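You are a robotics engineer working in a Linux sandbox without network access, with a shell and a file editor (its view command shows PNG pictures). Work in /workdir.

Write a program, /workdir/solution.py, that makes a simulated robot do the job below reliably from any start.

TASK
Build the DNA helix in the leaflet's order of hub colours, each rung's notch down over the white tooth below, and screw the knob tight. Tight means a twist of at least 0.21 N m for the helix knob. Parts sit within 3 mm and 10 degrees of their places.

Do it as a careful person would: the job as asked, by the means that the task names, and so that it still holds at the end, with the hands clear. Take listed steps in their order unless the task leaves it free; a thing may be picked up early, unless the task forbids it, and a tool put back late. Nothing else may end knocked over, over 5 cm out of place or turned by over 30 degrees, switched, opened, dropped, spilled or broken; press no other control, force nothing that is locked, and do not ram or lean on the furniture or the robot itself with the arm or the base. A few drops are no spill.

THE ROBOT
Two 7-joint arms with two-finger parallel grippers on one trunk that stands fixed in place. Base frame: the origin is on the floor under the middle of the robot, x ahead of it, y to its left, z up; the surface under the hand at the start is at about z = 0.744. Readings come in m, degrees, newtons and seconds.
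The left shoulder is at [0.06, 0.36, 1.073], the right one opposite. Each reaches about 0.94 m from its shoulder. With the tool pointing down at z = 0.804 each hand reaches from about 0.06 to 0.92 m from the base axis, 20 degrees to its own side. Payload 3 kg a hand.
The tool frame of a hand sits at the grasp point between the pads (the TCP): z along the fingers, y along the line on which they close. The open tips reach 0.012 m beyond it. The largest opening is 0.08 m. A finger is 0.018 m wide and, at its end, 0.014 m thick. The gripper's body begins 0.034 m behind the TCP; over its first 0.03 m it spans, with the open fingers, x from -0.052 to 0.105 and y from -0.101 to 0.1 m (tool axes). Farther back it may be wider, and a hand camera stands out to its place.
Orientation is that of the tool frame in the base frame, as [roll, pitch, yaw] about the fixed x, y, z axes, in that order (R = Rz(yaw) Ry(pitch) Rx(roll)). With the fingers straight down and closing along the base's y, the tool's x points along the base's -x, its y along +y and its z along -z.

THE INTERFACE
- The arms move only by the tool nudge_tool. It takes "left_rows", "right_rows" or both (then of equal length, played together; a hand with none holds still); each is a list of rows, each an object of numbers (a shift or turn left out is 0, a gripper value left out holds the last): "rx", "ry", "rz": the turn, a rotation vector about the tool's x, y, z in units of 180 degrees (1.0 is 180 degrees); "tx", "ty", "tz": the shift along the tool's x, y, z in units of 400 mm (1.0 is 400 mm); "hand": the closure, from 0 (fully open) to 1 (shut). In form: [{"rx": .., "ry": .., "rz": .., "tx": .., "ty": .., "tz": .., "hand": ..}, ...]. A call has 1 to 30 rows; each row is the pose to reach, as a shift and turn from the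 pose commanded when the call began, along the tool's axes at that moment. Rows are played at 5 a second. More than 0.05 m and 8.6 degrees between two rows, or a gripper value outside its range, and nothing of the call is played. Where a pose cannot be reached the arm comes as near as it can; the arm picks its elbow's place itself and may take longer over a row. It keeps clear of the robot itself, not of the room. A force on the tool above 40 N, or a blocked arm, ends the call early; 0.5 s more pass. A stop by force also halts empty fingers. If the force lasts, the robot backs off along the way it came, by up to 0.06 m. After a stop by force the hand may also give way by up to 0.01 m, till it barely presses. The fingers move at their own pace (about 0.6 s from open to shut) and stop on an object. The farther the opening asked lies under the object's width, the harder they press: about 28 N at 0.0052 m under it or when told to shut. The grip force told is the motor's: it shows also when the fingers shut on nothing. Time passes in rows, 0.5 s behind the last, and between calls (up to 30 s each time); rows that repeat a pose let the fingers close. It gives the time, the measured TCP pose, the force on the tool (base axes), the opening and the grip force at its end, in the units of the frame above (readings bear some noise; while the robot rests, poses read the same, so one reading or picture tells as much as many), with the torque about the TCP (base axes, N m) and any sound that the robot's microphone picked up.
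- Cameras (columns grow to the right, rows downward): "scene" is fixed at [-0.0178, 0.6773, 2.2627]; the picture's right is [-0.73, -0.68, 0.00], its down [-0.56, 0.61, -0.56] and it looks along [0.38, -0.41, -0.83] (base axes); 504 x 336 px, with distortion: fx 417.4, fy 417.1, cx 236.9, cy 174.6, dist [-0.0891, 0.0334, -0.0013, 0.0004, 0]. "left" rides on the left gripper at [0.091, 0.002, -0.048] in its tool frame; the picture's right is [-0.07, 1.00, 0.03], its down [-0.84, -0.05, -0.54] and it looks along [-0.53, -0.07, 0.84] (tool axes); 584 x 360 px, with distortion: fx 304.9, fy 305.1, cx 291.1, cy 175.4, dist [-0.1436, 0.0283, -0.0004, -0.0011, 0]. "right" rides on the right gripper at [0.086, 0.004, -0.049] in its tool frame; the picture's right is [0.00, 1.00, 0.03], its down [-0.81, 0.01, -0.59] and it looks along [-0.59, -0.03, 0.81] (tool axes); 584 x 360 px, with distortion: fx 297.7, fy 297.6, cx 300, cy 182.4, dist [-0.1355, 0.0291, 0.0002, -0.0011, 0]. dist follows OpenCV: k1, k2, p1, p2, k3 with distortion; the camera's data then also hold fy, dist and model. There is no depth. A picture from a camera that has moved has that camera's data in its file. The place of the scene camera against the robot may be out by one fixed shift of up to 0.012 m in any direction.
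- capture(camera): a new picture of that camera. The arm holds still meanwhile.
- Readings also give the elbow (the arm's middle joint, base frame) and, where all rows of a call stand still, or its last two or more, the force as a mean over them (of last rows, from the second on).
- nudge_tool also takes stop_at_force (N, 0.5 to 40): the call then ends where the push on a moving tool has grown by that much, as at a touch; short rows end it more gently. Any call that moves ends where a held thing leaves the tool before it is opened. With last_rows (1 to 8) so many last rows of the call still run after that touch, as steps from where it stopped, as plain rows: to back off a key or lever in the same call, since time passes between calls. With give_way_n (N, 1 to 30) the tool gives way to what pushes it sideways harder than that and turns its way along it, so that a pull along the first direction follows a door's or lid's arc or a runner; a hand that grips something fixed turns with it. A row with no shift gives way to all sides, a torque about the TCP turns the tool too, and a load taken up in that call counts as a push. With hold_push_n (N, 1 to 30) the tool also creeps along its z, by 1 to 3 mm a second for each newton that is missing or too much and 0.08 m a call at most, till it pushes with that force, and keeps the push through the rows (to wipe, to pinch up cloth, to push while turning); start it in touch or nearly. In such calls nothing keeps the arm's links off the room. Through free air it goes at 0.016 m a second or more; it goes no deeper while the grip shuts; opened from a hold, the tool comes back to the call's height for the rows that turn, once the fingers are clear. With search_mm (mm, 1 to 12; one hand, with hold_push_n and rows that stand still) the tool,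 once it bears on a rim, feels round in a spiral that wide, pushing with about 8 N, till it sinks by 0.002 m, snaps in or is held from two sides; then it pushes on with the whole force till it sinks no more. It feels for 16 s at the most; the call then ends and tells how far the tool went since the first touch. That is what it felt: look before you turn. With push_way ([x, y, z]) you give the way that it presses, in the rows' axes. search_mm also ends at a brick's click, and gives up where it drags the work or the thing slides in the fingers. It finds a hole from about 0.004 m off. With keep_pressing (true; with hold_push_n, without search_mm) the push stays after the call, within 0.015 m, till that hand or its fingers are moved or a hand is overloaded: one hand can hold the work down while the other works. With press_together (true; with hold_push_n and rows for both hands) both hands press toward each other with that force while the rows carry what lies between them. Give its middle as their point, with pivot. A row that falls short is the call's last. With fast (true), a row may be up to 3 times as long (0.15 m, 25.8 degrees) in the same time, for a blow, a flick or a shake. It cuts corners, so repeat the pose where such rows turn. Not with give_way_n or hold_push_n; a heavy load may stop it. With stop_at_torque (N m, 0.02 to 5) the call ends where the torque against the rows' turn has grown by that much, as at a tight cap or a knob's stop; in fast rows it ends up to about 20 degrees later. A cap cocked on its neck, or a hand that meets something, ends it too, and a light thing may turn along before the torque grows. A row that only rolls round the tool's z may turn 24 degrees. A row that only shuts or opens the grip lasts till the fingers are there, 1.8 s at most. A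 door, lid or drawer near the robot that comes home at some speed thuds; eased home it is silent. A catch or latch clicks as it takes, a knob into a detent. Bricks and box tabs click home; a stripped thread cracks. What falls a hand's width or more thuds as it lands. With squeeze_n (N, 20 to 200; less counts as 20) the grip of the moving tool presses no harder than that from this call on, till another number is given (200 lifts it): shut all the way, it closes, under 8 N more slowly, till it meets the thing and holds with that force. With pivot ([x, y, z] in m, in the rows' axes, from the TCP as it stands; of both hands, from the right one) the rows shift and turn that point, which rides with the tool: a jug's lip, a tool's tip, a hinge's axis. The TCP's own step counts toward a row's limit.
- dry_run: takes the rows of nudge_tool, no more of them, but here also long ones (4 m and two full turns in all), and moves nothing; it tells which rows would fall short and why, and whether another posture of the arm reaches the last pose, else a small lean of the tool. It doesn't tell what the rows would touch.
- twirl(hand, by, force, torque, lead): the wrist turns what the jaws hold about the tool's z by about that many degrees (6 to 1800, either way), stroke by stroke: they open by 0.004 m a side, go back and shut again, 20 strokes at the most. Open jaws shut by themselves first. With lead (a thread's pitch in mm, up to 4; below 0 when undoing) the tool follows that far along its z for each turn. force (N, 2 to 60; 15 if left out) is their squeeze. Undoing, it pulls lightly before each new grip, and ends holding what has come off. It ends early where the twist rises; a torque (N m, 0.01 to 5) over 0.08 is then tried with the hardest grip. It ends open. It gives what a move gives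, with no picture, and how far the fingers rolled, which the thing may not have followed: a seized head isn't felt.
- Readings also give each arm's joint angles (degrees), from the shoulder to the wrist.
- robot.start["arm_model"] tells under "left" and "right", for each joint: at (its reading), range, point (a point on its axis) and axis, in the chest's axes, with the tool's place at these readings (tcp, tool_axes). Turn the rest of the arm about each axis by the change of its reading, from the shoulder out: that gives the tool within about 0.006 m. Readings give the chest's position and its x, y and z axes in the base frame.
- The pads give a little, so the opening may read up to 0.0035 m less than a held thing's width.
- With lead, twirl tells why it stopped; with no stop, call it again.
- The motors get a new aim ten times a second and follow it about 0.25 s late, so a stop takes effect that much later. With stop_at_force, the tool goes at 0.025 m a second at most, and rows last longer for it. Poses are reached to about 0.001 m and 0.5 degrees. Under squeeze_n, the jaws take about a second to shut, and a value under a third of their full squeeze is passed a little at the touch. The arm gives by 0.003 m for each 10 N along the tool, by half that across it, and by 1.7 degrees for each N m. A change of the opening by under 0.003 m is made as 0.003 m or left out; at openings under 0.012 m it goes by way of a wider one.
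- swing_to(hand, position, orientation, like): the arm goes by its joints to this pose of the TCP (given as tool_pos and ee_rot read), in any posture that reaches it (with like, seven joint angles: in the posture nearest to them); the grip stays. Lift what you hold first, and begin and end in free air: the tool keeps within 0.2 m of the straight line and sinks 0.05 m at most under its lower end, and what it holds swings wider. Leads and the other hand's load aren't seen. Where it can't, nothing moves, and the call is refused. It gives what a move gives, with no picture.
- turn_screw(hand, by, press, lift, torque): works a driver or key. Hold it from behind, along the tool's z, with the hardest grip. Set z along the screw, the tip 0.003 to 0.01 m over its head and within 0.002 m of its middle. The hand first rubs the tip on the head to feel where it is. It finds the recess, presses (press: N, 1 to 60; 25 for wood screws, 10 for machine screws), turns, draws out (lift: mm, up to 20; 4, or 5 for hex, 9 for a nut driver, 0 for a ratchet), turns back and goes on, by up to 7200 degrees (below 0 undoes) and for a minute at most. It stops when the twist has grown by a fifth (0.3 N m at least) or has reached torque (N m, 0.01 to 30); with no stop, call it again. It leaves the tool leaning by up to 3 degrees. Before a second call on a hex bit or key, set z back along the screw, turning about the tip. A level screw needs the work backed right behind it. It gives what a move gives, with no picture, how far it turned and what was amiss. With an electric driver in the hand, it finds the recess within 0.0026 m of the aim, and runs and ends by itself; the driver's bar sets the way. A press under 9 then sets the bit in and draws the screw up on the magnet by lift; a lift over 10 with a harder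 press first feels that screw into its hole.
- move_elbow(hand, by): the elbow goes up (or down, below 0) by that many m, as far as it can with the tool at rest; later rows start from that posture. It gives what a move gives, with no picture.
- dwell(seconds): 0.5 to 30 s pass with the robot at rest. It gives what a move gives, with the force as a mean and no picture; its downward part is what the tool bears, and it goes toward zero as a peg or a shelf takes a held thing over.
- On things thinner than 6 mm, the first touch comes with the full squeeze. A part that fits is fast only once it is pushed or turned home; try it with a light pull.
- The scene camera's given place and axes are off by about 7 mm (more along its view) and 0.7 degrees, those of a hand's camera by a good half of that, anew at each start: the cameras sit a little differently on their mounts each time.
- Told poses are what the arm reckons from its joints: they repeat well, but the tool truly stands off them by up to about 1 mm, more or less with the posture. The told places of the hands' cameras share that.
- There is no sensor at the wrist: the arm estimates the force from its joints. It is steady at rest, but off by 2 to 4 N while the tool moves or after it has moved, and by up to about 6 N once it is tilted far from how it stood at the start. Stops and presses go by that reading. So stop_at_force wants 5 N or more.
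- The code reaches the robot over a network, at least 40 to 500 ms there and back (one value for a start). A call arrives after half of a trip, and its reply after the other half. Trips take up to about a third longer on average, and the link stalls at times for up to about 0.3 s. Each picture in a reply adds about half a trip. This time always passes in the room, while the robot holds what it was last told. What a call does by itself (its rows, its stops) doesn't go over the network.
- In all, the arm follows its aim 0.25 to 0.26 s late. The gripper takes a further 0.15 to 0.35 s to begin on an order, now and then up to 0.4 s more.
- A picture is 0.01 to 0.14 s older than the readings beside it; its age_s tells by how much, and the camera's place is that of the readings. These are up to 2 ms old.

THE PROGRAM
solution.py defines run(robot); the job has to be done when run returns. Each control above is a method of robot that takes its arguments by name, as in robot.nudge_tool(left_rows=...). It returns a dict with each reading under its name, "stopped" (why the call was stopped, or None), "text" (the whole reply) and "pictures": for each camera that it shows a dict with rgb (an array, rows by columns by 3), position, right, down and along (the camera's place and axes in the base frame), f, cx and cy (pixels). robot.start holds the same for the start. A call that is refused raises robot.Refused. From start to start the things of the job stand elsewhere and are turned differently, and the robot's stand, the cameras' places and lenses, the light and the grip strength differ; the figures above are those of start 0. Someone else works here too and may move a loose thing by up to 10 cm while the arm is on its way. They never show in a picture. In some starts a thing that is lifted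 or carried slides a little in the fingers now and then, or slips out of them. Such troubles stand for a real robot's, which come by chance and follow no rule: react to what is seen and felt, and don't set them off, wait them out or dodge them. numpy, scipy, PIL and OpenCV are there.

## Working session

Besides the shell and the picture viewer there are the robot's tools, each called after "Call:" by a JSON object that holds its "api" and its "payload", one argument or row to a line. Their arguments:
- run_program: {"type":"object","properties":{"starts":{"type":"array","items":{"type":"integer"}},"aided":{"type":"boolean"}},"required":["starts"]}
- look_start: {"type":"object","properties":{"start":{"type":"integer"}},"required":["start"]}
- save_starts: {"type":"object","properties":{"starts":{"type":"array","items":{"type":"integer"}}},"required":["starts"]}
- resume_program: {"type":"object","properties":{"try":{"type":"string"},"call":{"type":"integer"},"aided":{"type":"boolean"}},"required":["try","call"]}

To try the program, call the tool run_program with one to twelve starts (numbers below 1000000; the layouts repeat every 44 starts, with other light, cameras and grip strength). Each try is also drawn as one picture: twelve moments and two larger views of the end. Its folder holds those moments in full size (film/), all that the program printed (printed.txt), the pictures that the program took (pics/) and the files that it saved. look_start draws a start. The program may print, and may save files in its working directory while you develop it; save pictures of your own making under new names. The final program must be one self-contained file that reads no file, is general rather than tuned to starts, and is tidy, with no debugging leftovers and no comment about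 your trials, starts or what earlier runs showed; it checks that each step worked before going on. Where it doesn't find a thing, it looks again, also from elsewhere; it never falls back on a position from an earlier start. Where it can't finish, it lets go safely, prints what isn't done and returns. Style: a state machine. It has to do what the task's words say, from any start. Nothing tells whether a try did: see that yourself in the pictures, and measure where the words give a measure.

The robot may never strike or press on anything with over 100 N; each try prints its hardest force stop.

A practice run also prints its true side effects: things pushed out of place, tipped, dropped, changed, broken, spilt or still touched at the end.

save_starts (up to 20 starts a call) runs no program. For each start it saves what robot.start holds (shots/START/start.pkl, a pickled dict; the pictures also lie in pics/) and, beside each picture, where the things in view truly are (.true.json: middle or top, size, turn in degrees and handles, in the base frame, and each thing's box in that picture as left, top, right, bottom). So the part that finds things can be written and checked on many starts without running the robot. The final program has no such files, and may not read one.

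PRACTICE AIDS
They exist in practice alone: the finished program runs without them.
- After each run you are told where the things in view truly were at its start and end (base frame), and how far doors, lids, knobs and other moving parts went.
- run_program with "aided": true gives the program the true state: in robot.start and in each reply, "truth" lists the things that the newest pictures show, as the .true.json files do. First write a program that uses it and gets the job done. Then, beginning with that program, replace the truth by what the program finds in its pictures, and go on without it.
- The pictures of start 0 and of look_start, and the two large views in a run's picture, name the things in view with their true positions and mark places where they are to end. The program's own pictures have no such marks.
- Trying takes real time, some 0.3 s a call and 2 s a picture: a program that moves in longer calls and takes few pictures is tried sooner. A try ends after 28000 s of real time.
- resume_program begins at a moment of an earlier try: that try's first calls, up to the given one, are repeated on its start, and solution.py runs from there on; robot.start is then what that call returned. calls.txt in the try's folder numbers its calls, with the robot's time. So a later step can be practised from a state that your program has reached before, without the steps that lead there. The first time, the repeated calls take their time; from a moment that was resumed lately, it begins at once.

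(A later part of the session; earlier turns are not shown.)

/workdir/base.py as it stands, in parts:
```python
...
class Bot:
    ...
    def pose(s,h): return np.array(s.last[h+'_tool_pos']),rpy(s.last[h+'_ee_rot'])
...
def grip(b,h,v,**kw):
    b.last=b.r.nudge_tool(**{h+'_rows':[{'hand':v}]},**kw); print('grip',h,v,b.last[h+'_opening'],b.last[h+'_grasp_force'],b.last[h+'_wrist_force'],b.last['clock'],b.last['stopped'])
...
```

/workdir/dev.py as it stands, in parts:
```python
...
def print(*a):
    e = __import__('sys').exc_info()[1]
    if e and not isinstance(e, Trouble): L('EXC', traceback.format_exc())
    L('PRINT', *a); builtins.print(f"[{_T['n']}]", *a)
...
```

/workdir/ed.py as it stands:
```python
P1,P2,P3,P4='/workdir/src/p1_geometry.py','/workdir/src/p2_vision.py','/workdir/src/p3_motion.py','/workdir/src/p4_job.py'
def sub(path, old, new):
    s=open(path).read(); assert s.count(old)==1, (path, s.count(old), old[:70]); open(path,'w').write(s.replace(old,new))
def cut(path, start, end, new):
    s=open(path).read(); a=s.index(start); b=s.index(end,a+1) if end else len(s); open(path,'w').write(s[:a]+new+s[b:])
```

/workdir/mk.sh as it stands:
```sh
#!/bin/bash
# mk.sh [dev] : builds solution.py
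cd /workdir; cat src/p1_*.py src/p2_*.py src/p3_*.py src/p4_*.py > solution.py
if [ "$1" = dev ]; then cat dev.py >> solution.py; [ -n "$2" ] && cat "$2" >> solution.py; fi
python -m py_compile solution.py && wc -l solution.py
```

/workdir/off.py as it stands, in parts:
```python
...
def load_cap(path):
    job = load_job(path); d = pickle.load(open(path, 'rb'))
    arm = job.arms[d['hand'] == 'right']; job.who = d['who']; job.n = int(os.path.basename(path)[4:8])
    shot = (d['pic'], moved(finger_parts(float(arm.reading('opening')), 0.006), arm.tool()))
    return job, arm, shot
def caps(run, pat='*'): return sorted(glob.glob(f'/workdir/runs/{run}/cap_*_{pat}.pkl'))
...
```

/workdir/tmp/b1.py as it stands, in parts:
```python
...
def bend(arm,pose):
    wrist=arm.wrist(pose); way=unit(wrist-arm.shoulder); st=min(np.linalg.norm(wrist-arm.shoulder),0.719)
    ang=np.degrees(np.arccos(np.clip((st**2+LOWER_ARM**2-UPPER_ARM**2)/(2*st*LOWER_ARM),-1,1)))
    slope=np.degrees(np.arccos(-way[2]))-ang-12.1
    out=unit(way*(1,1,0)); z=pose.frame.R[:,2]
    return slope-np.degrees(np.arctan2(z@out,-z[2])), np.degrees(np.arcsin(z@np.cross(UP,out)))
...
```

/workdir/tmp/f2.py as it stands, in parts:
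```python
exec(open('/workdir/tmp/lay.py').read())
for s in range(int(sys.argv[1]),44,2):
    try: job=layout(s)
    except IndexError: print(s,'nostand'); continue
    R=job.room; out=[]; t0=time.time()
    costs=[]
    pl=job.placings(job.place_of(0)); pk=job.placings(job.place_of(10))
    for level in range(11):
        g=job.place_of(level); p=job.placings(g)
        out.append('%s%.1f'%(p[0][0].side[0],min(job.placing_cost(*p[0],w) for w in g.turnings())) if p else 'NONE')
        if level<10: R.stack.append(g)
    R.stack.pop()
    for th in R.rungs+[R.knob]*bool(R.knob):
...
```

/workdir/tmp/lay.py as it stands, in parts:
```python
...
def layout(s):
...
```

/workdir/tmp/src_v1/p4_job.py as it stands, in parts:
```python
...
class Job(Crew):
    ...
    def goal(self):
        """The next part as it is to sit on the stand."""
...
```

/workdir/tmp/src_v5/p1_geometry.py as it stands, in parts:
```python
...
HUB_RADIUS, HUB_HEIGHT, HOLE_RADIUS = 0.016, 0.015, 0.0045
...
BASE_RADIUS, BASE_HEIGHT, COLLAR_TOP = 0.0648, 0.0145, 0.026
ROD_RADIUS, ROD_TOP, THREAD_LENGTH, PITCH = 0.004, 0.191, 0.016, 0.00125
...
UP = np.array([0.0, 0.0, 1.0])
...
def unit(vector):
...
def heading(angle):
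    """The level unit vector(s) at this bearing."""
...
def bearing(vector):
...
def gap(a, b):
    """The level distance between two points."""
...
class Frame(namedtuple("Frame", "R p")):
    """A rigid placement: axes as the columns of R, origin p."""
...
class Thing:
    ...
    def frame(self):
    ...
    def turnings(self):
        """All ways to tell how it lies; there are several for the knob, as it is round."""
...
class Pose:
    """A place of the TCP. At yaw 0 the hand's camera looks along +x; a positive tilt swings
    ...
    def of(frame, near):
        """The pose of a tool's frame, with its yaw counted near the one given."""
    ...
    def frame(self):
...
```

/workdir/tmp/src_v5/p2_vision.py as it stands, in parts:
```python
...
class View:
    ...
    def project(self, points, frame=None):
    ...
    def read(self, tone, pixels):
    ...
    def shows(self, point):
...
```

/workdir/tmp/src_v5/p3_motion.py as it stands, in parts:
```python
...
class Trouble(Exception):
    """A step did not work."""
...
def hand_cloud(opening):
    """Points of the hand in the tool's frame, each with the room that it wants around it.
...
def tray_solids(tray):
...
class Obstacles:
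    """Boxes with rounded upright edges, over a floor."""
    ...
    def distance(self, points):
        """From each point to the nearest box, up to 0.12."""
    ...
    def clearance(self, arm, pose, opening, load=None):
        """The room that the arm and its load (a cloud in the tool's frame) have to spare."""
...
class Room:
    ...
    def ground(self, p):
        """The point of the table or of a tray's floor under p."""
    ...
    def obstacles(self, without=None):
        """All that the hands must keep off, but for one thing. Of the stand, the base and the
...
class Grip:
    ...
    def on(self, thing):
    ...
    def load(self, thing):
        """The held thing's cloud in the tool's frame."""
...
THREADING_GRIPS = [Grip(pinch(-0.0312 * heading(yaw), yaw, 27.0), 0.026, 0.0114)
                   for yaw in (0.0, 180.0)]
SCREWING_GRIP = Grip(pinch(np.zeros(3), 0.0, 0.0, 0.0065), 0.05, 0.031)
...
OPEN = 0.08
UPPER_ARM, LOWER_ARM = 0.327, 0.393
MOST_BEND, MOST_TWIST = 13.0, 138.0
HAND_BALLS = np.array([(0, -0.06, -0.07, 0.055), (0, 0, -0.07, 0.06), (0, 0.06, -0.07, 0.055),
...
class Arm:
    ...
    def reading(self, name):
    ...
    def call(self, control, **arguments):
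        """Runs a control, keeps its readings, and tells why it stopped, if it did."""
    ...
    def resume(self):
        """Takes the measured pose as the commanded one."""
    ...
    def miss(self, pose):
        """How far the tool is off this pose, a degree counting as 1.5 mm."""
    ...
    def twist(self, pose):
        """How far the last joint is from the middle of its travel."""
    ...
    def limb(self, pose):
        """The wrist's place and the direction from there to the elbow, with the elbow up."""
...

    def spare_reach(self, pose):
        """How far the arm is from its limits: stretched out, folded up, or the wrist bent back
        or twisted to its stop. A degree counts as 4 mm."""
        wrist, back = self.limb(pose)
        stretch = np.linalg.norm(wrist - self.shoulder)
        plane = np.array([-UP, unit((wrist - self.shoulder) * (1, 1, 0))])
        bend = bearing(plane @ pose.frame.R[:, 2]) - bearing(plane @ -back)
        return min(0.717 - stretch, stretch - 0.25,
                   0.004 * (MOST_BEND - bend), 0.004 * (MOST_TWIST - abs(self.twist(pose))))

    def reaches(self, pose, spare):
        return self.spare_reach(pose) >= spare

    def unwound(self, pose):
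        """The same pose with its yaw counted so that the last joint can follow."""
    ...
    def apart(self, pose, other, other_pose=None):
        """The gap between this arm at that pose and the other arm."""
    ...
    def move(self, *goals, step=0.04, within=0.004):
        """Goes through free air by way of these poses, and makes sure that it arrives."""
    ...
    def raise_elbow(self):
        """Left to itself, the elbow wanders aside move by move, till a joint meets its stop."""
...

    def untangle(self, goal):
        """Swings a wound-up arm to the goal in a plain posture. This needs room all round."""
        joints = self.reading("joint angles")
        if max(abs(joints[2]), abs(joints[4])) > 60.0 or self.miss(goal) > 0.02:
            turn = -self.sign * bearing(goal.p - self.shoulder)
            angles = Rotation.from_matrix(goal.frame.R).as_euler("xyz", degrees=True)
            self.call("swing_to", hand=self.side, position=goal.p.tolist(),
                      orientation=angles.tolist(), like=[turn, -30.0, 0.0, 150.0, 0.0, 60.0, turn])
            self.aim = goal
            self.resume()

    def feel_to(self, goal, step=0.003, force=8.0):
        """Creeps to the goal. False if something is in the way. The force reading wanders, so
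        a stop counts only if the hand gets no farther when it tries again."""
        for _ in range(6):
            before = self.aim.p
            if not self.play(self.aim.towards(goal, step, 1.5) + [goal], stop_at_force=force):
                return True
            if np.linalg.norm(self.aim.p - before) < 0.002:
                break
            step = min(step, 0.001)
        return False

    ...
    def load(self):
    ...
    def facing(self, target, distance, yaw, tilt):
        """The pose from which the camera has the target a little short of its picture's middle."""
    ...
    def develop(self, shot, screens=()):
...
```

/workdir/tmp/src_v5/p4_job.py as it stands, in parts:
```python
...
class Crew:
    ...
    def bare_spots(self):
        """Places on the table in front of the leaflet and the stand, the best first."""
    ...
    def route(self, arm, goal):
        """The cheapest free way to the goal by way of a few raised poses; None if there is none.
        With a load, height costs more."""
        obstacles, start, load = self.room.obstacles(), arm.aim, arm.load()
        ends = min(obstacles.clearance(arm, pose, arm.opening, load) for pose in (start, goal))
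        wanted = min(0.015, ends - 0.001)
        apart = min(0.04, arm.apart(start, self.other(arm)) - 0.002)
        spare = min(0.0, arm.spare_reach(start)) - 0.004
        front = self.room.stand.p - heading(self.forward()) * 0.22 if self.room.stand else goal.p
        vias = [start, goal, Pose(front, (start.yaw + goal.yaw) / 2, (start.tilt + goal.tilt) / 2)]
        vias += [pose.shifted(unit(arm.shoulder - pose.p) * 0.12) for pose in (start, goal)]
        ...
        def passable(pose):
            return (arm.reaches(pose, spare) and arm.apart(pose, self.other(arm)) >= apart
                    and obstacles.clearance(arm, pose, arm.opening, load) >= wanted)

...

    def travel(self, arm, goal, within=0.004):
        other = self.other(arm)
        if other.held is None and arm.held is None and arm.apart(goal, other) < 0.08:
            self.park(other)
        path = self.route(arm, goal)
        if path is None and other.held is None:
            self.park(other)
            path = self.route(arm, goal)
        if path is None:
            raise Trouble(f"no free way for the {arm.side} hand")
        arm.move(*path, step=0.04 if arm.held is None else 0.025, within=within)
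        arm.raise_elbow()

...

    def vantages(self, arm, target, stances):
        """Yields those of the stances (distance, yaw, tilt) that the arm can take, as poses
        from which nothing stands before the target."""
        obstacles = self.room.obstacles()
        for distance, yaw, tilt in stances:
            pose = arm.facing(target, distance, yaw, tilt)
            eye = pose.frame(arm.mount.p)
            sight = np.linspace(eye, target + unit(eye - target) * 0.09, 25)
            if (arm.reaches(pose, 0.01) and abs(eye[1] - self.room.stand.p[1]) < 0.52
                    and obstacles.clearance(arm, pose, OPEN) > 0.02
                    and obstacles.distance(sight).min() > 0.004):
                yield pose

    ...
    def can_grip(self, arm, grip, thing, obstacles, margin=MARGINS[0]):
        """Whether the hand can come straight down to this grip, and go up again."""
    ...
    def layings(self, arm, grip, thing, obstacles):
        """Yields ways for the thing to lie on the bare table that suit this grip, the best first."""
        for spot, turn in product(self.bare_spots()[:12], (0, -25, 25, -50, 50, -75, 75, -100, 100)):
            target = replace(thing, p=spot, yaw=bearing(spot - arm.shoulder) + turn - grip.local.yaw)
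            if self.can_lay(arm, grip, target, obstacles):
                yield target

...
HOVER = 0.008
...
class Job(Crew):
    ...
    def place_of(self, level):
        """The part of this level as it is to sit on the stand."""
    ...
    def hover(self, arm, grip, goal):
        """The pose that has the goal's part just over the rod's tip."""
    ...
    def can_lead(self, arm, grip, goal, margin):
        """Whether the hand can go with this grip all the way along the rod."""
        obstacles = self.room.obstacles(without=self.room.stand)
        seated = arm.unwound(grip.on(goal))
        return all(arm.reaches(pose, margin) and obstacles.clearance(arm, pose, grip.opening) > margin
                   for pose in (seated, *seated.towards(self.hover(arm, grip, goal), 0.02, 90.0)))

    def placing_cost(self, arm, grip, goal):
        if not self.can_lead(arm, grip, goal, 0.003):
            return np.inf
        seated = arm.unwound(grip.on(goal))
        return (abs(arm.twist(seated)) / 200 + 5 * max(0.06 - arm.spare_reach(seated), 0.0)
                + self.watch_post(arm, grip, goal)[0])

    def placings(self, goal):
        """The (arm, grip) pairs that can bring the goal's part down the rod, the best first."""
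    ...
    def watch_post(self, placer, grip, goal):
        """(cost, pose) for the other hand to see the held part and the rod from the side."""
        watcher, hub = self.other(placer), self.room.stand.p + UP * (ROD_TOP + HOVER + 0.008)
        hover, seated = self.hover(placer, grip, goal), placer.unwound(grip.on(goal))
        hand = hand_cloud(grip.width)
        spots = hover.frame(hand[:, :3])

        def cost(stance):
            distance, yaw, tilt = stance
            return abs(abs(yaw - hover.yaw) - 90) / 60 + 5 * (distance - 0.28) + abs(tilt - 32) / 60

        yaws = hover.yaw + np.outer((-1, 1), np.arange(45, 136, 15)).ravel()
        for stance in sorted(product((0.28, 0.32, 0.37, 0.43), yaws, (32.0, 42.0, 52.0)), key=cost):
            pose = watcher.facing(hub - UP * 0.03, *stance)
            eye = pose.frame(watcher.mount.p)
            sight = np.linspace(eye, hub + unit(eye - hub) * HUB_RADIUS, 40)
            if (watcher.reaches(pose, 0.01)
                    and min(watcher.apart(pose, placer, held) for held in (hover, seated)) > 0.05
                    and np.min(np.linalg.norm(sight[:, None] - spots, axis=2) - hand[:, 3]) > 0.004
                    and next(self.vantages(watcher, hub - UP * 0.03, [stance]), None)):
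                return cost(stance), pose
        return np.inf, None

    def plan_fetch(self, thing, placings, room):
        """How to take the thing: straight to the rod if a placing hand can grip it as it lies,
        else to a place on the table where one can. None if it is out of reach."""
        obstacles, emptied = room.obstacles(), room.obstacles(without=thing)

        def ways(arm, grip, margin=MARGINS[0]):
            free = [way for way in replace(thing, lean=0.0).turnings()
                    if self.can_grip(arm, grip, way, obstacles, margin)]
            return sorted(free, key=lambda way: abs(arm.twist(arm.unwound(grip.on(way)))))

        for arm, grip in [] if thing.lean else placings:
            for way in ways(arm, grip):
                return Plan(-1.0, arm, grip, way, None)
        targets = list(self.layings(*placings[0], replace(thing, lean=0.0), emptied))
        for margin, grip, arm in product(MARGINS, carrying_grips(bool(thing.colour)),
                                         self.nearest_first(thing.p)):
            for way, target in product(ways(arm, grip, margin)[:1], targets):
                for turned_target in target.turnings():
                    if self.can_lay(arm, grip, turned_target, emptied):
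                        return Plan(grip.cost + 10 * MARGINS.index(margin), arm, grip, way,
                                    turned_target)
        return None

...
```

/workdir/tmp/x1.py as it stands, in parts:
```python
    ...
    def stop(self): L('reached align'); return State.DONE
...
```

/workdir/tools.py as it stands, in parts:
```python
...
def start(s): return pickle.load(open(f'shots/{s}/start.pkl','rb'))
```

```bash
cd /workdir && cat > tmp/e.py <<'EOF'
import sys; sys.path.insert(0,'/workdir')
from ed import *
sub(P4,'''            free = [way for way in replace(thing, lean=0.0).turnings()
                    if self.can_grip(arm, grip, way, obstacles, margin)]
''','''            free = [way for way in level.turnings()
                    if self.can_grip(arm, grip, way, obstacles, margin)]
''')
sub(P4,'''        obstacles, emptied = room.obstacles(), room.obstacles(without=thing)

''','''        obstacles, emptied = room.obstacles(), room.obstacles(without=thing)
        level = replace(thing, lean=0.0) if thing.lean else thing

''')
sub(P4,'self.layings(*placings[0], replace(thing, lean=0.0), emptied)','self.layings(*placings[0], level, emptied)')
sub(P3,'MOST_BEND, MOST_TWIST = 13.0, 138.0','MOST_BEND, MOST_TWIST = -16.0, 138.0')
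EOF
python tmp/e.py; ./mk.sh; cat tmp/lay.py; (python tmp/f2.py 0 > tmp/f0.txt & python tmp/f2.py 1 > tmp/f1.txt; wait); sort -n tmp/f0.txt tmp/f1.txt
```

```text
2113 solution.py
exec(open('/workdir/off.py').read())
def layout(s):
    job=load_job(sorted(glob.glob('/workdir/runs/021_start3/st_*_fetch.pkl'))[0])
    off=placed([1.029,.105,.875],5.0).inverse()(job.room.sheet.p)
    T=truth(s)+(truth(s+44) if s<2 else []); by=lambda n:[t for t in truth(s) if t['name']==n or n=='tray' and 'tray' in t['name']]
    st=by('helix stand')[0]; z=st['foot_top_z'][0]; foot=lambda t:np.array([*t['centre'][:2],t['foot_top_z'][0]])
    R=job.room=Room(z,Thing(foot(st),st['yaw']))
    lf=by('helix leaflet')
    if lf: R.sheet=placed(lf[0]['centre'],(lf[0]['yaw']+180)%180-90)@placed(off)
    R.trays=[Thing(foot(t),t['yaw']) for t in by('tray')]
    if not lf:
        y=np.mean([t.yaw%180-90 for t in R.trays] or [0]); R.sheet=placed(R.stand.p+heading(y)*.37+UP*HEADER_HEIGHT,y); job.guess=1
    R.rungs=[Thing(foot(t),t['yaw'],'red') for t in by('helix rung')]
    R.knob=Thing(foot(by('helix knob')[0])) if by('helix knob') else None
    return job
0 guess l1.6 l1.1 | 0 -1 0 0 0 0 0 0 -1 0 0
1  r1.5 r1.5 | 0 0 0 3 0 0 0 0 0 0 -1
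2 guess l1.0 l1.0 | 0 0 0 21 1 0 0 0 0 0 0
3 guess l1.0 l1.0 | 0 0 0 0 0 0 0 3 0 0 1
4 guess l1.1 l1.0 | 0 1 4 0 0 0 0 0 0 0 0
5 guess l1.0 l1.0 | 0 0 0 0 0 -1 0 0 0 0 -1
6 guess r1.5 r1.5 | 1 0 0 0 3 0 0 0 0 0 0
7  l1.1 l1.0 | -1 0 0 0 0 1 0 0 0 0 1
8  l1.0 l1.0 | 0 0 0 0 0 0 0 -1 0 0 -1
9  l1.4 r1.4 | 0 0 0 0 0 0 0 0 0 0 -1
10 guess l1.0 l1.0 | 1 0 0 -1 0 0 0 0 0 0 -1
11 guess l1.0 l1.0 | 1 0 0 0 0 0 0 0 0 1 -1
12 guess r1.2 r1.2 | 0 0 0 0 0 0 0 0 0 0 1
13 guess r1.2 r1.2 | 0 3 0 0 -1 0 0 0 -1 0 0
14  l1.0 l1.0 | 0 0 -1 0 0 0 0 0 -1 0 -1
15  l1.0 l1.0 | -1 -1 0 0 0 -1 0 0 -1 0 -1
16 guess NONE r1.5 | 0 0 0 0 0 0 0 0 0 0 -1
17 guess r1.2 r1.2 | 0 0 1 0 0 1 0 0 0 -1 -1
18 guess l1.0 l1.0 | 0 0 0 0 -1 0 0 -1 0 0 -1
19 guess r1.0 l1.0 | -1 0 0 0 -1 0 2 1 0 0 1
20 guess NONE l1.0 | NONE NONE NONE NONE NONE NONE NONE NONE NONE NONE -1
21 guess l1.0 l1.0 | 0 -1 0 0 0 1 0 0 0 -1 -1
22 guess r1.2 r1.2 | 0 0 0 0 0 1 0 0 -1 0 0
23 guess r1.7 l1.0 | 20 0 1 1 0 0 -1 0 0 0 -1
24 guess NONE r1.3 | 0 0 0 0 0 1 0 0 0 0 -1
25 guess l1.0 l1.0 | 0 0 0 0 0 0 1 NONE 0 0 1
26 guess l1.0 l1.0 | 0 0 0 0 0 0 0 0 0 0 -1
27 guess NONE r1.5 | NONE NONE NONE NONE NONE NONE NONE NONE NONE NONE 0
28  r1.1 l1.0 | 0 0 1 0 -1 0 0 0 0 0 -1
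29 guess r1.2 r1.2 | 0 0 0 0 -1 0 0 0 0 0 0
30 guess NONE l1.0 | NONE NONE NONE NONE NONE NONE NONE NONE NONE NONE 0
31  r1.1 l1.0 | 0 0 0 0 0 0 0 0 0 0 -1
32 guess l1.2 l1.1 | 0 0 0 0 4 4 0 0 0 0 1
33 guess NONE l1.0 | NONE NONE NONE NONE NONE NONE NONE NONE NONE NONE 0
34  l1.0 l1.0 | 0 -1 0 -1 -1 0 1 0 1 0 -1
35 guess l1.1 l1.0 | 0 -1 0 3 0 0 0 0 0 0 1
36 guess l1.0 l1.0 | 0 0 0 0 0 0 0 -1 0 0 -1
37  l1.0 l1.0 | 0 0 -1 0 0 -1 0 0 0 0 -1
38 guess l1.0 l1.0 | 0 0 0 0 0 0 0 0 0 0 -1
39 guess l1.0 l1.0 | 1 0 0 0 0 0 -1 0 0 0 -1
40  l1.0 l1.0 | 0 0 -1 -1 0 1 -1 0 -1 0 -1
41 guess l1.0 l1.0 | 0 0 0 -1 0 0 0 0 0 -1 -1
42 guess r1.2 r1.2 | 0 0 0 0 0 -1 0 0 0 0 1
43 guess r1.4 r1.4 | 0 0 0 0 0 0 0 0 0 0 -1
```

```bash
cd /workdir && cat > tmp/e.py <<'EOF'
import sys; sys.path.insert(0,'/workdir')
from ed import *
sub(P3,'MOST_BEND, MOST_TWIST = -16.0, 138.0','EASY_BEND, LEAST_BEND, MOST_TWIST = 8.0, -20.0, 138.0')
cut(P3,'    def spare_reach(self, pose):','    def reaches(self','''    def bend(self, pose):
        """How far the wrist is bent inwards. Where it passes straight, it may flip over, and
        then winds up against its stops."""
        wrist, back = self.limb(pose)
        plane = np.array([-UP, unit((wrist - self.shoulder) * (1, 1, 0))])
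        return bearing(plane @ -back) - bearing(plane @ pose.frame.R[:, 2]) - 12.0

    def spare_reach(self, pose):
        """How far the arm is from its limits: stretched out, folded up, or the wrist bent back
        or twisted to its stop. A degree counts as 4 mm."""
        stretch = np.linalg.norm(self.wrist(pose) - self.shoulder)
        return min(0.717 - stretch, stretch - 0.25, 0.004 * (self.bend(pose) - LEAST_BEND),
                   0.004 * (MOST_TWIST - abs(self.twist(pose))))

''')
sub(P3,'''    def reaches(self, pose, spare):
        return self.spare_reach(pose) >= spare
''','''    def reaches(self, pose, spare, bend=EASY_BEND):
        return self.bend(pose) >= bend and self.spare_reach(pose) >= spare
''')
cut(P3,'    def untangle(self, goal):','    def feel_to(','''    def wound_up(self):
        return np.abs(self.reading("joint angles")[[2, 4]]).max() > 60.0

    def swing(self, goal):
        """Goes to the goal by the joints, into a plain posture. This needs room all round."""
        turn = -self.sign * bearing(goal.p - self.shoulder)
        angles = Rotation.from_matrix(goal.frame.R).as_euler("xyz", degrees=True)
        self.call("swing_to", hand=self.side, position=goal.p.tolist(),
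                  orientation=angles.tolist(), like=[turn, -30.0, 0.0, 150.0, 0.0, 60.0, turn])
        self.aim = goal
        self.resume()

''')
sub(P4,'''        With a load, height costs more."""''','''        With a load, height costs more. The wrist may pass straight only on an upright stretch."""''')
sub(P4,'''            return (arm.reaches(pose, spare) and arm.apart(pose, self.other(arm)) >= apart
''','''            over_end = min(gap(pose.p, start.p), gap(pose.p, goal.p)) < 1e-6
            return (arm.reaches(pose, spare, -np.inf if over_end else EASY_BEND - 2.0)
                    and arm.apart(pose, self.other(arm)) >= apart
''')
cut(P4,'    def travel(self','    def vantages(','''    def follow_route(self, arm, goal, within):
        other = self.other(arm)
        path = self.route(arm, goal)
        if path is None and other.held is None and other.miss(self.parking(other)) > 0.02:
            back = self.route(other, self.parking(other))
            if back:
                other.move(*back, within=0.01)
                path = self.route(arm, goal)
        if path is None:
            raise Trouble(f"no free way for the {arm.side} hand")
        arm.move(*path, step=0.04 if arm.held is None else 0.025, within=within)

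    def travel(self, arm, goal, within=0.004):
        other = self.other(arm)
        if other.held is None and arm.held is None and arm.apart(goal, other) < 0.08:
            self.park(other)
        try:
            self.follow_route(arm, goal, within)
        except Stuck:
            self.untangle(arm)
            self.follow_route(arm, goal, within)
        arm.raise_elbow()

    def parking(self, arm):
        return Pose(np.array([0.38, 0.45 * arm.sign, self.room.table + 0.33]), 0.0)

    def park(self, arm):
        if arm.miss(self.parking(arm)) > 0.02:
            self.travel(arm, self.parking(arm), within=0.01)
        if arm.wound_up():
            self.untangle(arm)

    def untangle(self, arm):
        """Lifts the stiff arm from the shoulder till it is over everything, and swings it home."""
        parking, out = self.parking(arm), arm.aim.p - arm.shoulder
        lift = max(parking.p[2] - arm.aim.p[2], 0.0)
        swing = Rotation.from_rotvec(unit(np.cross(out, UP)) * 1.5 * lift / np.linalg.norm(out))
        high = Frame(swing.as_matrix() @ arm.aim.frame.R, arm.aim.p + UP * lift)
        self.follow_route(arm, Pose.of(high, arm.aim.yaw), within=0.06)
        arm.swing(parking)

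''')
sub(P4,'product(self.bare_spots()[:12], (0, -25, 25, -50, 50, -75, 75, -100, 100)):','product(self.bare_spots(), sorted(range(-125, 126, 25), key=abs)):')
sub(P4,'targets = list(self.layings(*placings[0], level, emptied))','targets = list(islice(self.layings(*placings[0], level, emptied), 70))')
sub(P4,'''        return all(arm.reaches(pose, margin) and obstacles.clearance(arm, pose, grip.opening) > margin
''','''        return all(arm.reaches(pose, margin, LEAST_BEND)
                   and obstacles.clearance(arm, pose, grip.opening) > margin
''')
sub(P4,'''                + self.watch_post(arm, grip, goal)[0])''','''                + max(EASY_BEND - arm.bend(seated), 0.0) / 10 + self.watch_post(arm, grip, goal)[0])''')
EOF
python tmp/e.py; ./mk.sh; (python tmp/f2.py 0 > tmp/f0.txt & python tmp/f2.py 1 > tmp/f1.txt; wait); sort -n tmp/f0.txt tmp/f1.txt | grep -E "NONE| [lr][2-9]| [12][0-9] "
```

```text
2135 solution.py
2 guess l1.0 l1.0 | 0 0 0 21 1 0 0 0 0 0 0
16 guess NONE r1.5 | 0 0 0 0 0 0 0 0 0 0 -1
23 guess l1.0 l1.0 | 20 0 1 1 0 0 -1 0 0 0 -1
24 guess r2.2 r1.3 | 0 0 0 0 0 1 0 0 0 0 -1
25 guess l1.0 l1.0 | 0 0 0 0 0 0 1 NONE 0 0 1
27 guess r2.0 r1.5 | 0 -1 -1 0 0 1 0 0 0 1 0
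```

```bash
cd /workdir && cat > tmp/f3.py <<'EOF'
exec(open('/workdir/tmp/lay.py').read())
job=layout(16); R=job.room; print(R.stand.p)
for level in range(10):
    g=job.place_of(level); p=job.placings(g)
    if not p:
        for arm,grip in product(job.arms,THREADING_GRIPS):
            s=arm.unwound(grip.on(g)); h=job.hover(arm,grip,g)
            print(level,arm.side,'bend',round(arm.bend(s)),'twist',round(arm.twist(s)),'spare',round(arm.spare_reach(s),3),round(arm.spare_reach(h),3),job.can_lead(arm,grip,g,.003),job.watch_post(arm,grip,g)[0])
    R.stack.append(g)
job=layout(25); R=job.room; print(R.rungs[7].p,R.rungs[7].yaw,R.stand.p)
EOF
python tmp/f3.py; grep -l . runs/025_start*/printed.txt | head -0; python - <<'EOF'
import re,glob
# where did the stand get moved to?
for f in sorted(glob.glob('/workdir/runs/0*/log.txt')):
    s=re.findall(r'(?:table \w+ \S+|tooth .*\]) (\[[^\]]*\]) yaw (\S+)',open(f).read())
    u=[]
    for x in s:
        if x not in u: u.append(x)
    if len(u)>1: print(f[14:26],u[:3])
EOF
```

```text
[ 0.735 -0.246  0.742]
1 left bend 98 twist -160 spare -0.23 -0.234 False 0.6166666666666666
1 left bend 42 twist 18 spare -0.005 0.004 False 0.1999999999999999
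1 right bend 58 twist 60 spare 0.076 0.075 True inf
1 right bend 37 twist -126 spare 0.05 0.05 True inf
[ 0.842 -0.128  0.753] -67.0 [ 0.683 -0.043  0.749]
021_start2/l [('[0.649, -0.043, 0.835]', '25.0'), ('[0.585, -0.047, 0.835]', '29.0')]
030_start14/ [('[0.64, -0.014, 0.833]', '-106.0'), ('[0.581, 0.003, 0.833]', '-107.0')]
```

```bash
cd /workdir && cat > tmp/f4.py <<'EOF'
exec(open('/workdir/tmp/lay.py').read())
rng=np.random.default_rng(int(sys.argv[1])); n=0
for s in range(int(sys.argv[1]),44,2):
  for k in range(3):
    job=layout(s); R=job.room; R.rungs=[]; R.knob=None
    for _ in range(200):
        p=R.stand.p+heading(rng.uniform(0,360))*rng.uniform(.05,.1)
        if Obstacles([x for t in R.trays for x in tray_solids(t)],0).distance(p[None]).min()>BASE_RADIUS and R.ground(p)[2]==R.table: break
    R.stand.p=p; R.stand.yaw=rng.uniform(0,360); n+=1
    for level in range(11):
        g=job.place_of(level)
        if not job.placings(g):
            why=[('w' if job.can_lead(a,gr,g,.003) else 'b%.0f/s%.0f'%(a.bend(a.unwound(gr.on(g))),1000*a.spare_reach(a.unwound(gr.on(g))))) for a,gr in product(job.arms,THREADING_GRIPS if level<10 else [SCREWING_GRIP])]
            print(s,'guess'*hasattr(job,'guess'),p[:2].round(2),level,*why); break
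        if level<10: R.stack.append(g)
print(n)
EOF
(python tmp/f4.py 0 > tmp/f0.txt & python tmp/f4.py 1 > tmp/f1.txt; wait); cat tmp/f0.txt tmp/f1.txt
```

```text
6 guess [ 0.83 -0.15] 2 b97/s-234 b47/s-32 b77/s-21 b71/s-1
12 guess [ 0.82 -0.04] 10 b80/s-57 b80/s-62
16 guess [ 0.81 -0.26] 1 b100/s-309 b40/s-64 b89/s-35 w
22 guess [ 0.81 -0.12] 0 b95/s-199 b41/s1 b74/s-5 w
24 guess [ 0.77 -0.31] 0 b38/s-65 b100/s-311 w b84/s4
28  [0.79 0.02] 10 b80/s-147 b80/s-19
32 guess [ 0.79 -0.03] 10 b80/s-45 b76/s5
38 guess [0.79 0.04] 10 b78/s2 b81/s-33
38 guess [ 0.79 -0.04] 10 b81/s-31 b76/s5
66
1  [ 0.83 -0.06] 10 b81/s-74 b81/s-21
1  [0.81 0.01] 1 b93/s-165 b31/s48 b70/s-33 b78/s-64Traceback (most recent call last):
  File "/workdir/tmp/f4.py", line 8, in <module>
    if Obstacles([x for t in R.trays for x in tray_solids(t)],0).distance(p[None]).min()>BASE_RADIUS and R.ground(p)[2]==R.table: break
       ~~~~~~~~~~~~~~~~~~~~~~~~~~~~~~~~~~~~~~~~~~~~~~~~~~~~~~~~~~~~~~~~~~^^^^^^^^^
  File "/workdir/src/p3_motion.py", line 80, in distance
    spans = np.linalg.norm(self.halves, axis=1) + np.linalg.norm(points - middle, axis=1).max()
            ~~~~~~~~~~~~~~^^^^^^^^^^^^^^^^^^^^^
    return sqrt(add.reduce(s, axis=axis, keepdims=keepdims))
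                ~~~~~~~~~~^^^^^^^^^^^^^^^^^^^^^^^^^^^^^^^^^
numpy.exceptions.AxisError: axis 1 is out of bounds for array of dimension 1
```

```bash
cd /workdir && ls runs | tr '\n' ' '; cat > tmp/m1.py <<'EOF'
import pickle,glob,numpy as np,re
for d in sorted(glob.glob('/workdir/runs/0*')):
    last=None; out=[]
    for f in sorted(glob.glob(d+'/st_*.pkl')):
        try: s=pickle.load(open(f,'rb'))
        except Exception: continue
        t=[t for t in s['truth'] if t['name']=='helix stand']
        if not t: continue
        p=np.array(t[0]['centre'][:2])
        if last is not None and np.linalg.norm(p-last)>.02: out.append(('stand',f[-24:-4].split('st_')[-1],len(s['job']['room'][1]['stack']),last,p))
        last=p
    ev=[l.strip()[:70] for l in open(d+'/printed.txt') if re.search('not where|did not come|been moved',l)][:2]
    if out or ev: print(d[-12:],out,ev)
EOF
python tmp/m1.py
```

```text
021_start2 021_start24 021_start25 021_start3 024_start27 024_start6 025_start11 025_start13 025_start16 025_start19 025_start32 025_start35 025_start37 025_start42 025_start46 025_start68 025_start69 025_start7 026_start7 027_start68 028_start42 029_start42 030_start10 030_start112 030_start12 030_start14 030_start15 030_start17 030_start18 030_start51 030_start55 030_start63 030_start8 030_start81 s/021_start2 [('stand', '0120_recover', 0, array([ 0.649, -0.043]), array([ 0.59 , -0.083])), ('stand', '0123_survey', 0, array([ 0.59 , -0.083]), array([ 0.585, -0.047]))] ['[120] MEASURE_STAND: the stand is not where it was']
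/021_start24 [] ['[687] FETCH: the knob is not where it was', '[708] FETCH: the knob is not where it was']
s/021_start3 [('stand', '0968_check_knob', 10, array([0.747, 0.053]), array([0.695, 0.069]))] ['[1033] FETCH: the knob is not where it was', '[1061] FETCH: the knob is not where it was']
s/024_start6 [] ['[454] FETCH: the yellow rung did not come into the hand']
/025_start16 [] ['[397] FETCH: the yellow rung is not where it was']
/025_start19 [] ['[399] FETCH: the red rung did not come into the hand']
/025_start35 [] ['[499] FETCH: the green rung is not where it was']
/025_start37 [] ['[222] FETCH: the blue rung did not come into the hand', '[260] FETCH: the blue rung did not come into the hand']
/025_start42 [] ['[249] FETCH: the green rung did not come into the hand']
/025_start46 [] ['[206] FETCH: the blue rung did not come into the hand']
/025_start68 [] ['[367] FETCH: the yellow rung did not come into the hand']
s/025_start7 [] ['[739] FETCH: the knob did not come into the hand']
/028_start42 [] ['[827] FETCH: the knob did not come into the hand', '[863] FETCH: the knob did not come into the hand']
030_start112 [] ['[209] FETCH: the red rung did not come into the hand']
/030_start12 [] ['[331] FETCH: the red rung did not come into the hand']
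/030_start14 [('stand', '0122_recover', 0, array([ 0.64 , -0.014]), array([ 0.589, -0.045])), ('stand', '0125_survey', 0, array([ 0.589, -0.045]), array([0.581, 0.003]))] ['[122] MEASURE_STAND: the stand is not where it was']
```

```bash
cd /workdir && cat > tmp/f5.py <<'EOF'
exec(open('/workdir/tmp/lay.py').read())
def why(job,placer,grip,goal):
    watcher, hub = job.other(placer), job.room.stand.p + UP * (ROD_TOP + HOVER + 0.008)
    hover, seated = job.hover(placer, grip, goal), placer.unwound(grip.on(goal))
    hand = hand_cloud(grip.width); spots = hover.frame(hand[:, :3]); C=Counter(); ob=job.room.obstacles()
    for st in product((0.28, 0.32, 0.37, 0.43,.5), np.outer((-1, 1), np.arange(30, 151, 15)).ravel(), (12.,22.,32.0, 42.0, 52.0)):
        pose = watcher.facing(hub - UP * 0.03, st[0],st[1]+hover.yaw,st[2]); eye = pose.frame(watcher.mount.p)
        sight = np.linspace(eye, hub + unit(eye - hub) * HUB_RADIUS, 40)
        f=''
        if watcher.spare_reach(pose)<.01: f+='R'
        if watcher.bend(pose)<8: f+='B'
        if min(watcher.apart(pose, placer, held) for held in (hover, seated)) <= 0.05: f+='A'
        if np.min(np.linalg.norm(sight[:, None] - spots, axis=2) - hand[:, 3]) <= 0.004: f+='H'
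        if ob.clearance(watcher,pose,OPEN)<.02: f+='C'
        C[f]+=1
        if not f: print('   ok',st[0],int(st[1]),st[2])
    print({k:v for k,v in C.items() if len(k)<2})
job=layout(16); R=job.room; R.stack.append(job.place_of(0))
for grip in THREADING_GRIPS: why(job,job.arms[1],grip,job.place_of(1))
EOF
python tmp/f5.py
```

```text
   ok 0.28 150 42.0
   ok 0.28 150 52.0
   ok 0.32 -150 32.0
   ok 0.32 150 32.0
   ok 0.32 150 42.0
   ok 0.32 150 52.0
   ok 0.37 -150 22.0
   ok 0.37 -150 32.0
   ok 0.37 150 32.0
   ok 0.37 150 42.0
   ok 0.37 150 52.0
   ok 0.43 -150 12.0
   ok 0.43 -150 22.0
   ok 0.43 -150 32.0
   ok 0.43 150 32.0
   ok 0.43 150 42.0
   ok 0.43 150 52.0
   ok 0.5 -120 52.0
   ok 0.5 -135 22.0
   ok 0.5 -135 32.0
   ok 0.5 -135 42.0
   ok 0.5 -150 12.0
   ok 0.5 -150 22.0
   ok 0.5 -150 32.0
   ok 0.5 150 32.0
   ok 0.5 150 42.0
   ok 0.5 150 52.0
{'A': 53, 'B': 12, 'R': 73, '': 27}
{'A': 25, 'R': 7, 'H': 8}
```

```bash
cd /workdir && cat > tmp/e.py <<'EOF'
import sys; sys.path.insert(0,'/workdir')
from ed import *
sub(P4,'''np.arange(45, 136, 15)).ravel()
        for stance in sorted(product((0.28, 0.32, 0.37, 0.43), yaws, (32.0, 42.0, 52.0)), key=cost):
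''','''np.arange(45, 151, 15)).ravel()
        stances = product((0.28, 0.32, 0.37, 0.43, 0.5), yaws, (32.0, 42.0, 52.0, 22.0))
        for stance in sorted(stances, key=cost):
''')
EOF
python tmp/e.py; sed -i 's/if Obstacles(\[x/if not R.trays or Obstacles([x/' tmp/f4.py; (python tmp/f4.py 0 > tmp/f0.txt & python tmp/f4.py 1 > tmp/f1.txt; wait); cat tmp/f0.txt tmp/f1.txt; grep -E "ODD|PRINT|stock|close|pick" runs/030_start12/log.txt | cut -c1-170 | sed -n '1,40p' | awk '!s[substr($0,12)]++'
```

```text
6 guess [ 0.83 -0.15] 2 b97/s-234 b47/s-32 b77/s-21 b71/s-1
12 guess [ 0.82 -0.04] 10 b80/s-57 b80/s-62
16 guess [ 0.81 -0.26] 1 b100/s-309 b40/s-64 b89/s-35 w
22 guess [ 0.81 -0.12] 0 b95/s-199 b41/s1 b74/s-5 w
24 guess [ 0.77 -0.31] 0 b38/s-65 b100/s-311 w b84/s4
28  [0.79 0.02] 10 b80/s-147 b80/s-19
32 guess [ 0.79 -0.03] 10 b80/s-45 b76/s5
38 guess [0.79 0.04] 10 b78/s2 b81/s-33
38 guess [ 0.79 -0.04] 10 b81/s-31 b76/s5
66
1  [ 0.83 -0.06] 10 b81/s-74 b81/s-21
1  [0.81 0.01] 1 b93/s-165 b31/s48 b70/s-33 b78/s-64
23 guess [0.81 0.04] 10 b81/s-12 b81/s-67
27 guess [ 0.82 -0.27] 2 b41/s-74 b102/s-324 w b92/s-51
27 guess [ 0.79 -0.24] 0 b100/s-279 b38/s-35 b87/s-16 w
31  [0.81 0.01] 2 b89/s-114 b46/s23 b58/s2 b86/s-92
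31  [0.8  0.05] 0 b44/s32 b84/s-93 b86/s-117 b56/s-2
31  [0.8  0.04] 10 b80/s-8 b80/s-51
66
[14 17s] stock True 10 rungs 2 trays; stand [ 0.7346 -0.0671  0.744 ] knob [ 0.8944 -0.437   0.748 ] true [0.901, -0.437, 0.748] yaw -47.0 tilt 0 z [0.738, 0.759]
[80 168s] stock True 10 rungs 2 trays; stand [ 0.7346 -0.0671  0.7343] knob [ 0.903  -0.4378  0.7383] true [0.901, -0.437, 0.748] yaw -47.0 tilt 0 z [0.738, 0.759]
[87 185s] PRINT The leaflet's order: red, blue, green, yellow, yellow, red, green, blue, red, yellow
[99 204s] stock True 10 rungs 2 trays; stand [ 0.7346 -0.0671  0.7343] knob [ 0.9027 -0.4379  0.7383] true [0.901, -0.437, 0.748] yaw -47.0 tilt 0 z [0.738, 0.759]
[124 259s] close red [ 0.8411 -0.2339  0.7383] -50.5 true [0.84, -0.234, 0.747] yaw -51.0 tilt 0 z [0.738, 0.757]
    if not self.pick_up(plan.arm, plan.grip, plan.thing):
  File "solution.py", line 1399, in pick_up
[136 280s] PRINT FETCH: list.remove(x): x not in list
[139 287s] PRINT RECOVER: the right arm was stopped: stopped in row 8 (right hand): the held thing left the tool; the commanded pose is now the measured one
[159 320s] stock True 10 rungs 2 trays; stand [ 0.7362 -0.0629  0.7343] knob [ 0.9027 -0.4378  0.7383] true [0.901, -0.436, 0.748] yaw -47.0 tilt 0 z [0.738, 0.759]
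[159 320s] ODD helix rung [0.729, -0.244, 0.755] yaw -61.0 tilt 38 z [0.735, 0.775]
[162 332s] close red [0.7202 0.2669 0.7383] 133.2 true [0.72, 0.266, 0.747] yaw 133.0 tilt 0 z [0.738, 0.757]
[197 400s] stock True 10 rungs 2 trays; stand [ 0.7362 -0.0629  0.7343] knob [ 0.9031 -0.4379  0.7383] true [0.901, -0.436, 0.748] yaw -47.0 tilt 0 z [0.738, 0.759]
[200 412s] close red [ 0.5511 -0.0709  0.7343] 139.5 true [0.551, -0.071, 0.743] yaw 139.0 tilt 0 z [0.734, 0.753]
[237 489s] stock True 10 rungs 2 trays; stand [ 0.7362 -0.0629  0.7343] knob [ 0.9028 -0.4378  0.7383] true [0.901, -0.436, 0.748] yaw -47.0 tilt 0 z [0.738, 0.759]
[241 503s] close red [0.4981 0.0862 0.7343] -83.1 true [0.497, 0.086, 0.743] yaw -83.0 tilt 0 z [0.734, 0.753]
[259 539s] PRINT RECOVER: the left hand lost its load
[279 573s] stock True 10 rungs 2 trays; stand [ 0.7362 -0.0629  0.7343] knob [ 0.903  -0.438   0.7383] true [0.901, -0.436, 0.748] yaw -47.0 tilt 0 z [0.738, 0.759]
[279 573s] ODD helix rung [0.459, 0.086, 0.742] yaw -85.0 tilt 171 z [0.726, 0.758]
[282 585s] close red [0.4608 0.0851 0.7343] -84.1 true [0.459, 0.086, 0.742] yaw -85.0 tilt 171 z [0.726, 0.758]
[320 657s] stock True 10 rungs 2 trays; stand [ 0.7362 -0.0629  0.7343] knob [ 0.9029 -0.438   0.7383] true [0.901, -0.436, 0.748] yaw -47.0 tilt 0 z [0.738, 0.759]
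[320 657s] ODD helix rung [0.551, -0.069, 0.742] yaw -67.0 tilt 171 z [0.726, 0.758]
[323 668s] close red [ 0.5513 -0.068   0.7343] -64.8 true [0.551, -0.069, 0.742] yaw -67.0 tilt 171 z [0.726, 0.758]
[331 684s] pick False left w 0.0114 tilt 27.0 op 0.026 cost 0.0 true [0.551, -0.069, 0.742] yaw -67.0 tilt 171 z [0.726, 0.758]
```

```bash
cd /workdir && cat vt.py | head -40; cat > tmp/v1.py <<'EOF'
exec(open('/workdir/off.py').read())
tiles=[]
for f in caps('030_start12'):
    job,arm,shot=load_cap(f); v=arm.develop(shot)
    if job.n<140: continue
    for t in job.truth:
        if t['name']=='helix rung' and (t['tilt'] or job.n in(200,241) and t['centre'][0]<.56):
            c=np.array(t['centre']); d=np.linalg.norm(c-v.frame.p)
            if not v.shows(c): continue
            u=v.project(c); r=int(.075/d*300)
            im=cv2.getRectSubPix(shot[0]['rgb'],(2*r,2*r),tuple(map(float,u)))
            im=cv2.resize(im,(300,300),interpolation=cv2.INTER_CUBIC); cv2.putText(im,f"{job.n} t{t['tilt']} d{d:.2f}",(3,14),0,.5,(255,255,255),1); tiles.append((t['tilt'],d,im))
print(len(tiles)); 
sel=sorted([t for t in tiles if t[0]>90],key=lambda t:t[1])[:5]+sorted([t for t in tiles if 0<t[0]<90],key=lambda t:t[1])[:5]+[t for t in tiles if not t[0]][:2]
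while len(sel)%4: sel.append((0,0,np.zeros((300,300,3),np.uint8)))
Image.fromarray(np.vstack([np.hstack([t[2] for t in sel[i:i+4]]) for i in range(0,len(sel),4)])).save('/workdir/tmp/odd1.png')
EOF
python tmp/v1.py
```

```text
# offline helpers for the vision part
import pickle,glob,json,time,sys
import os
for _f in sorted(glob.glob('/workdir/src/p[1-4]_*.py')): exec(compile(open(_f).read(),_f,'exec'))
def snaps(run,tag='*'):
    out=[]
    for f in sorted(glob.glob(f'/workdir/runs/{run}/snap_*_{tag}.pkl')):
        d=pickle.load(open(f,'rb')); d['name']=os.path.basename(f)[5:-4]
        c=np.array(d['pic']['position']); r=d['read']
        d['hand']=min(('left','right'),key=lambda h:np.linalg.norm(c-r[h+'_tool_pos']))
        e=r[d['hand']+'_ee_rot']; d['tool']=placed(r[d['hand']+'_tool_pos'],e[2],e[1],e[0]); d['opening']=r[d['hand']+'_opening']
        out.append(d)
    return out
def truth(s):
    things={}
    for f in glob.glob(f'/workdir/shots/{s}/pics/*.true.json'):
        for t in json.load(open(f))['things']: things[(t['name'],tuple(t['centre']))]=t
    return list(things.values())
def mkview(d,cast,fix=None):
    fr=told_frame(d['pic'])
    if fix is not None: fr=fr@fix
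    return View(d['pic'],fr,cast,moved(finger_parts(d['opening'],0.006),d['tool']))
def draw(view,items,scale=2,box=None,g=0.7):
    im=(255*np.clip(view.rgb/255.,0,1)**g).astype(np.uint8)[...,::-1].copy()
    im[view.blind>0]//=2
    im=cv2.resize(im,None,fx=scale,fy=scale,interpolation=cv2.INTER_CUBIC)
    for fr,parts,scr in items:
        for tone,pts,nrm in outline(view,fr,parts,scr):
            for u in view.project(fr(pts)):
                cv2.circle(im,(int(round((u[0]+.5)*scale-.5)),int(round((u[1]+.5)*scale-.5))),0 if scale<3 else 1,(255,0,255),-1)
    if box is not None: im=im[int(box[1]*scale):int(box[3]*scale),int(box[0]*scale):int(box[2]*scale)]
    return im[::-1,::-1]
def tile(ims,cols,out):
    H=max(i.shape[0] for i in ims); W=max(i.shape[1] for i in ims)
    ims=[cv2.copyMakeBorder(np.ascontiguousarray(i),0,H-i.shape[0],0,W-i.shape[1],0) for i in ims]
    while len(ims)%cols: ims.append(np.zeros_like(ims[0]))
    cv2.imwrite(out,np.vstack([np.hstack(ims[i:i+cols]) for i in range(0,len(ims),cols)]))
np.set_printoptions(precision=4,suppress=True,linewidth=160)
44
```

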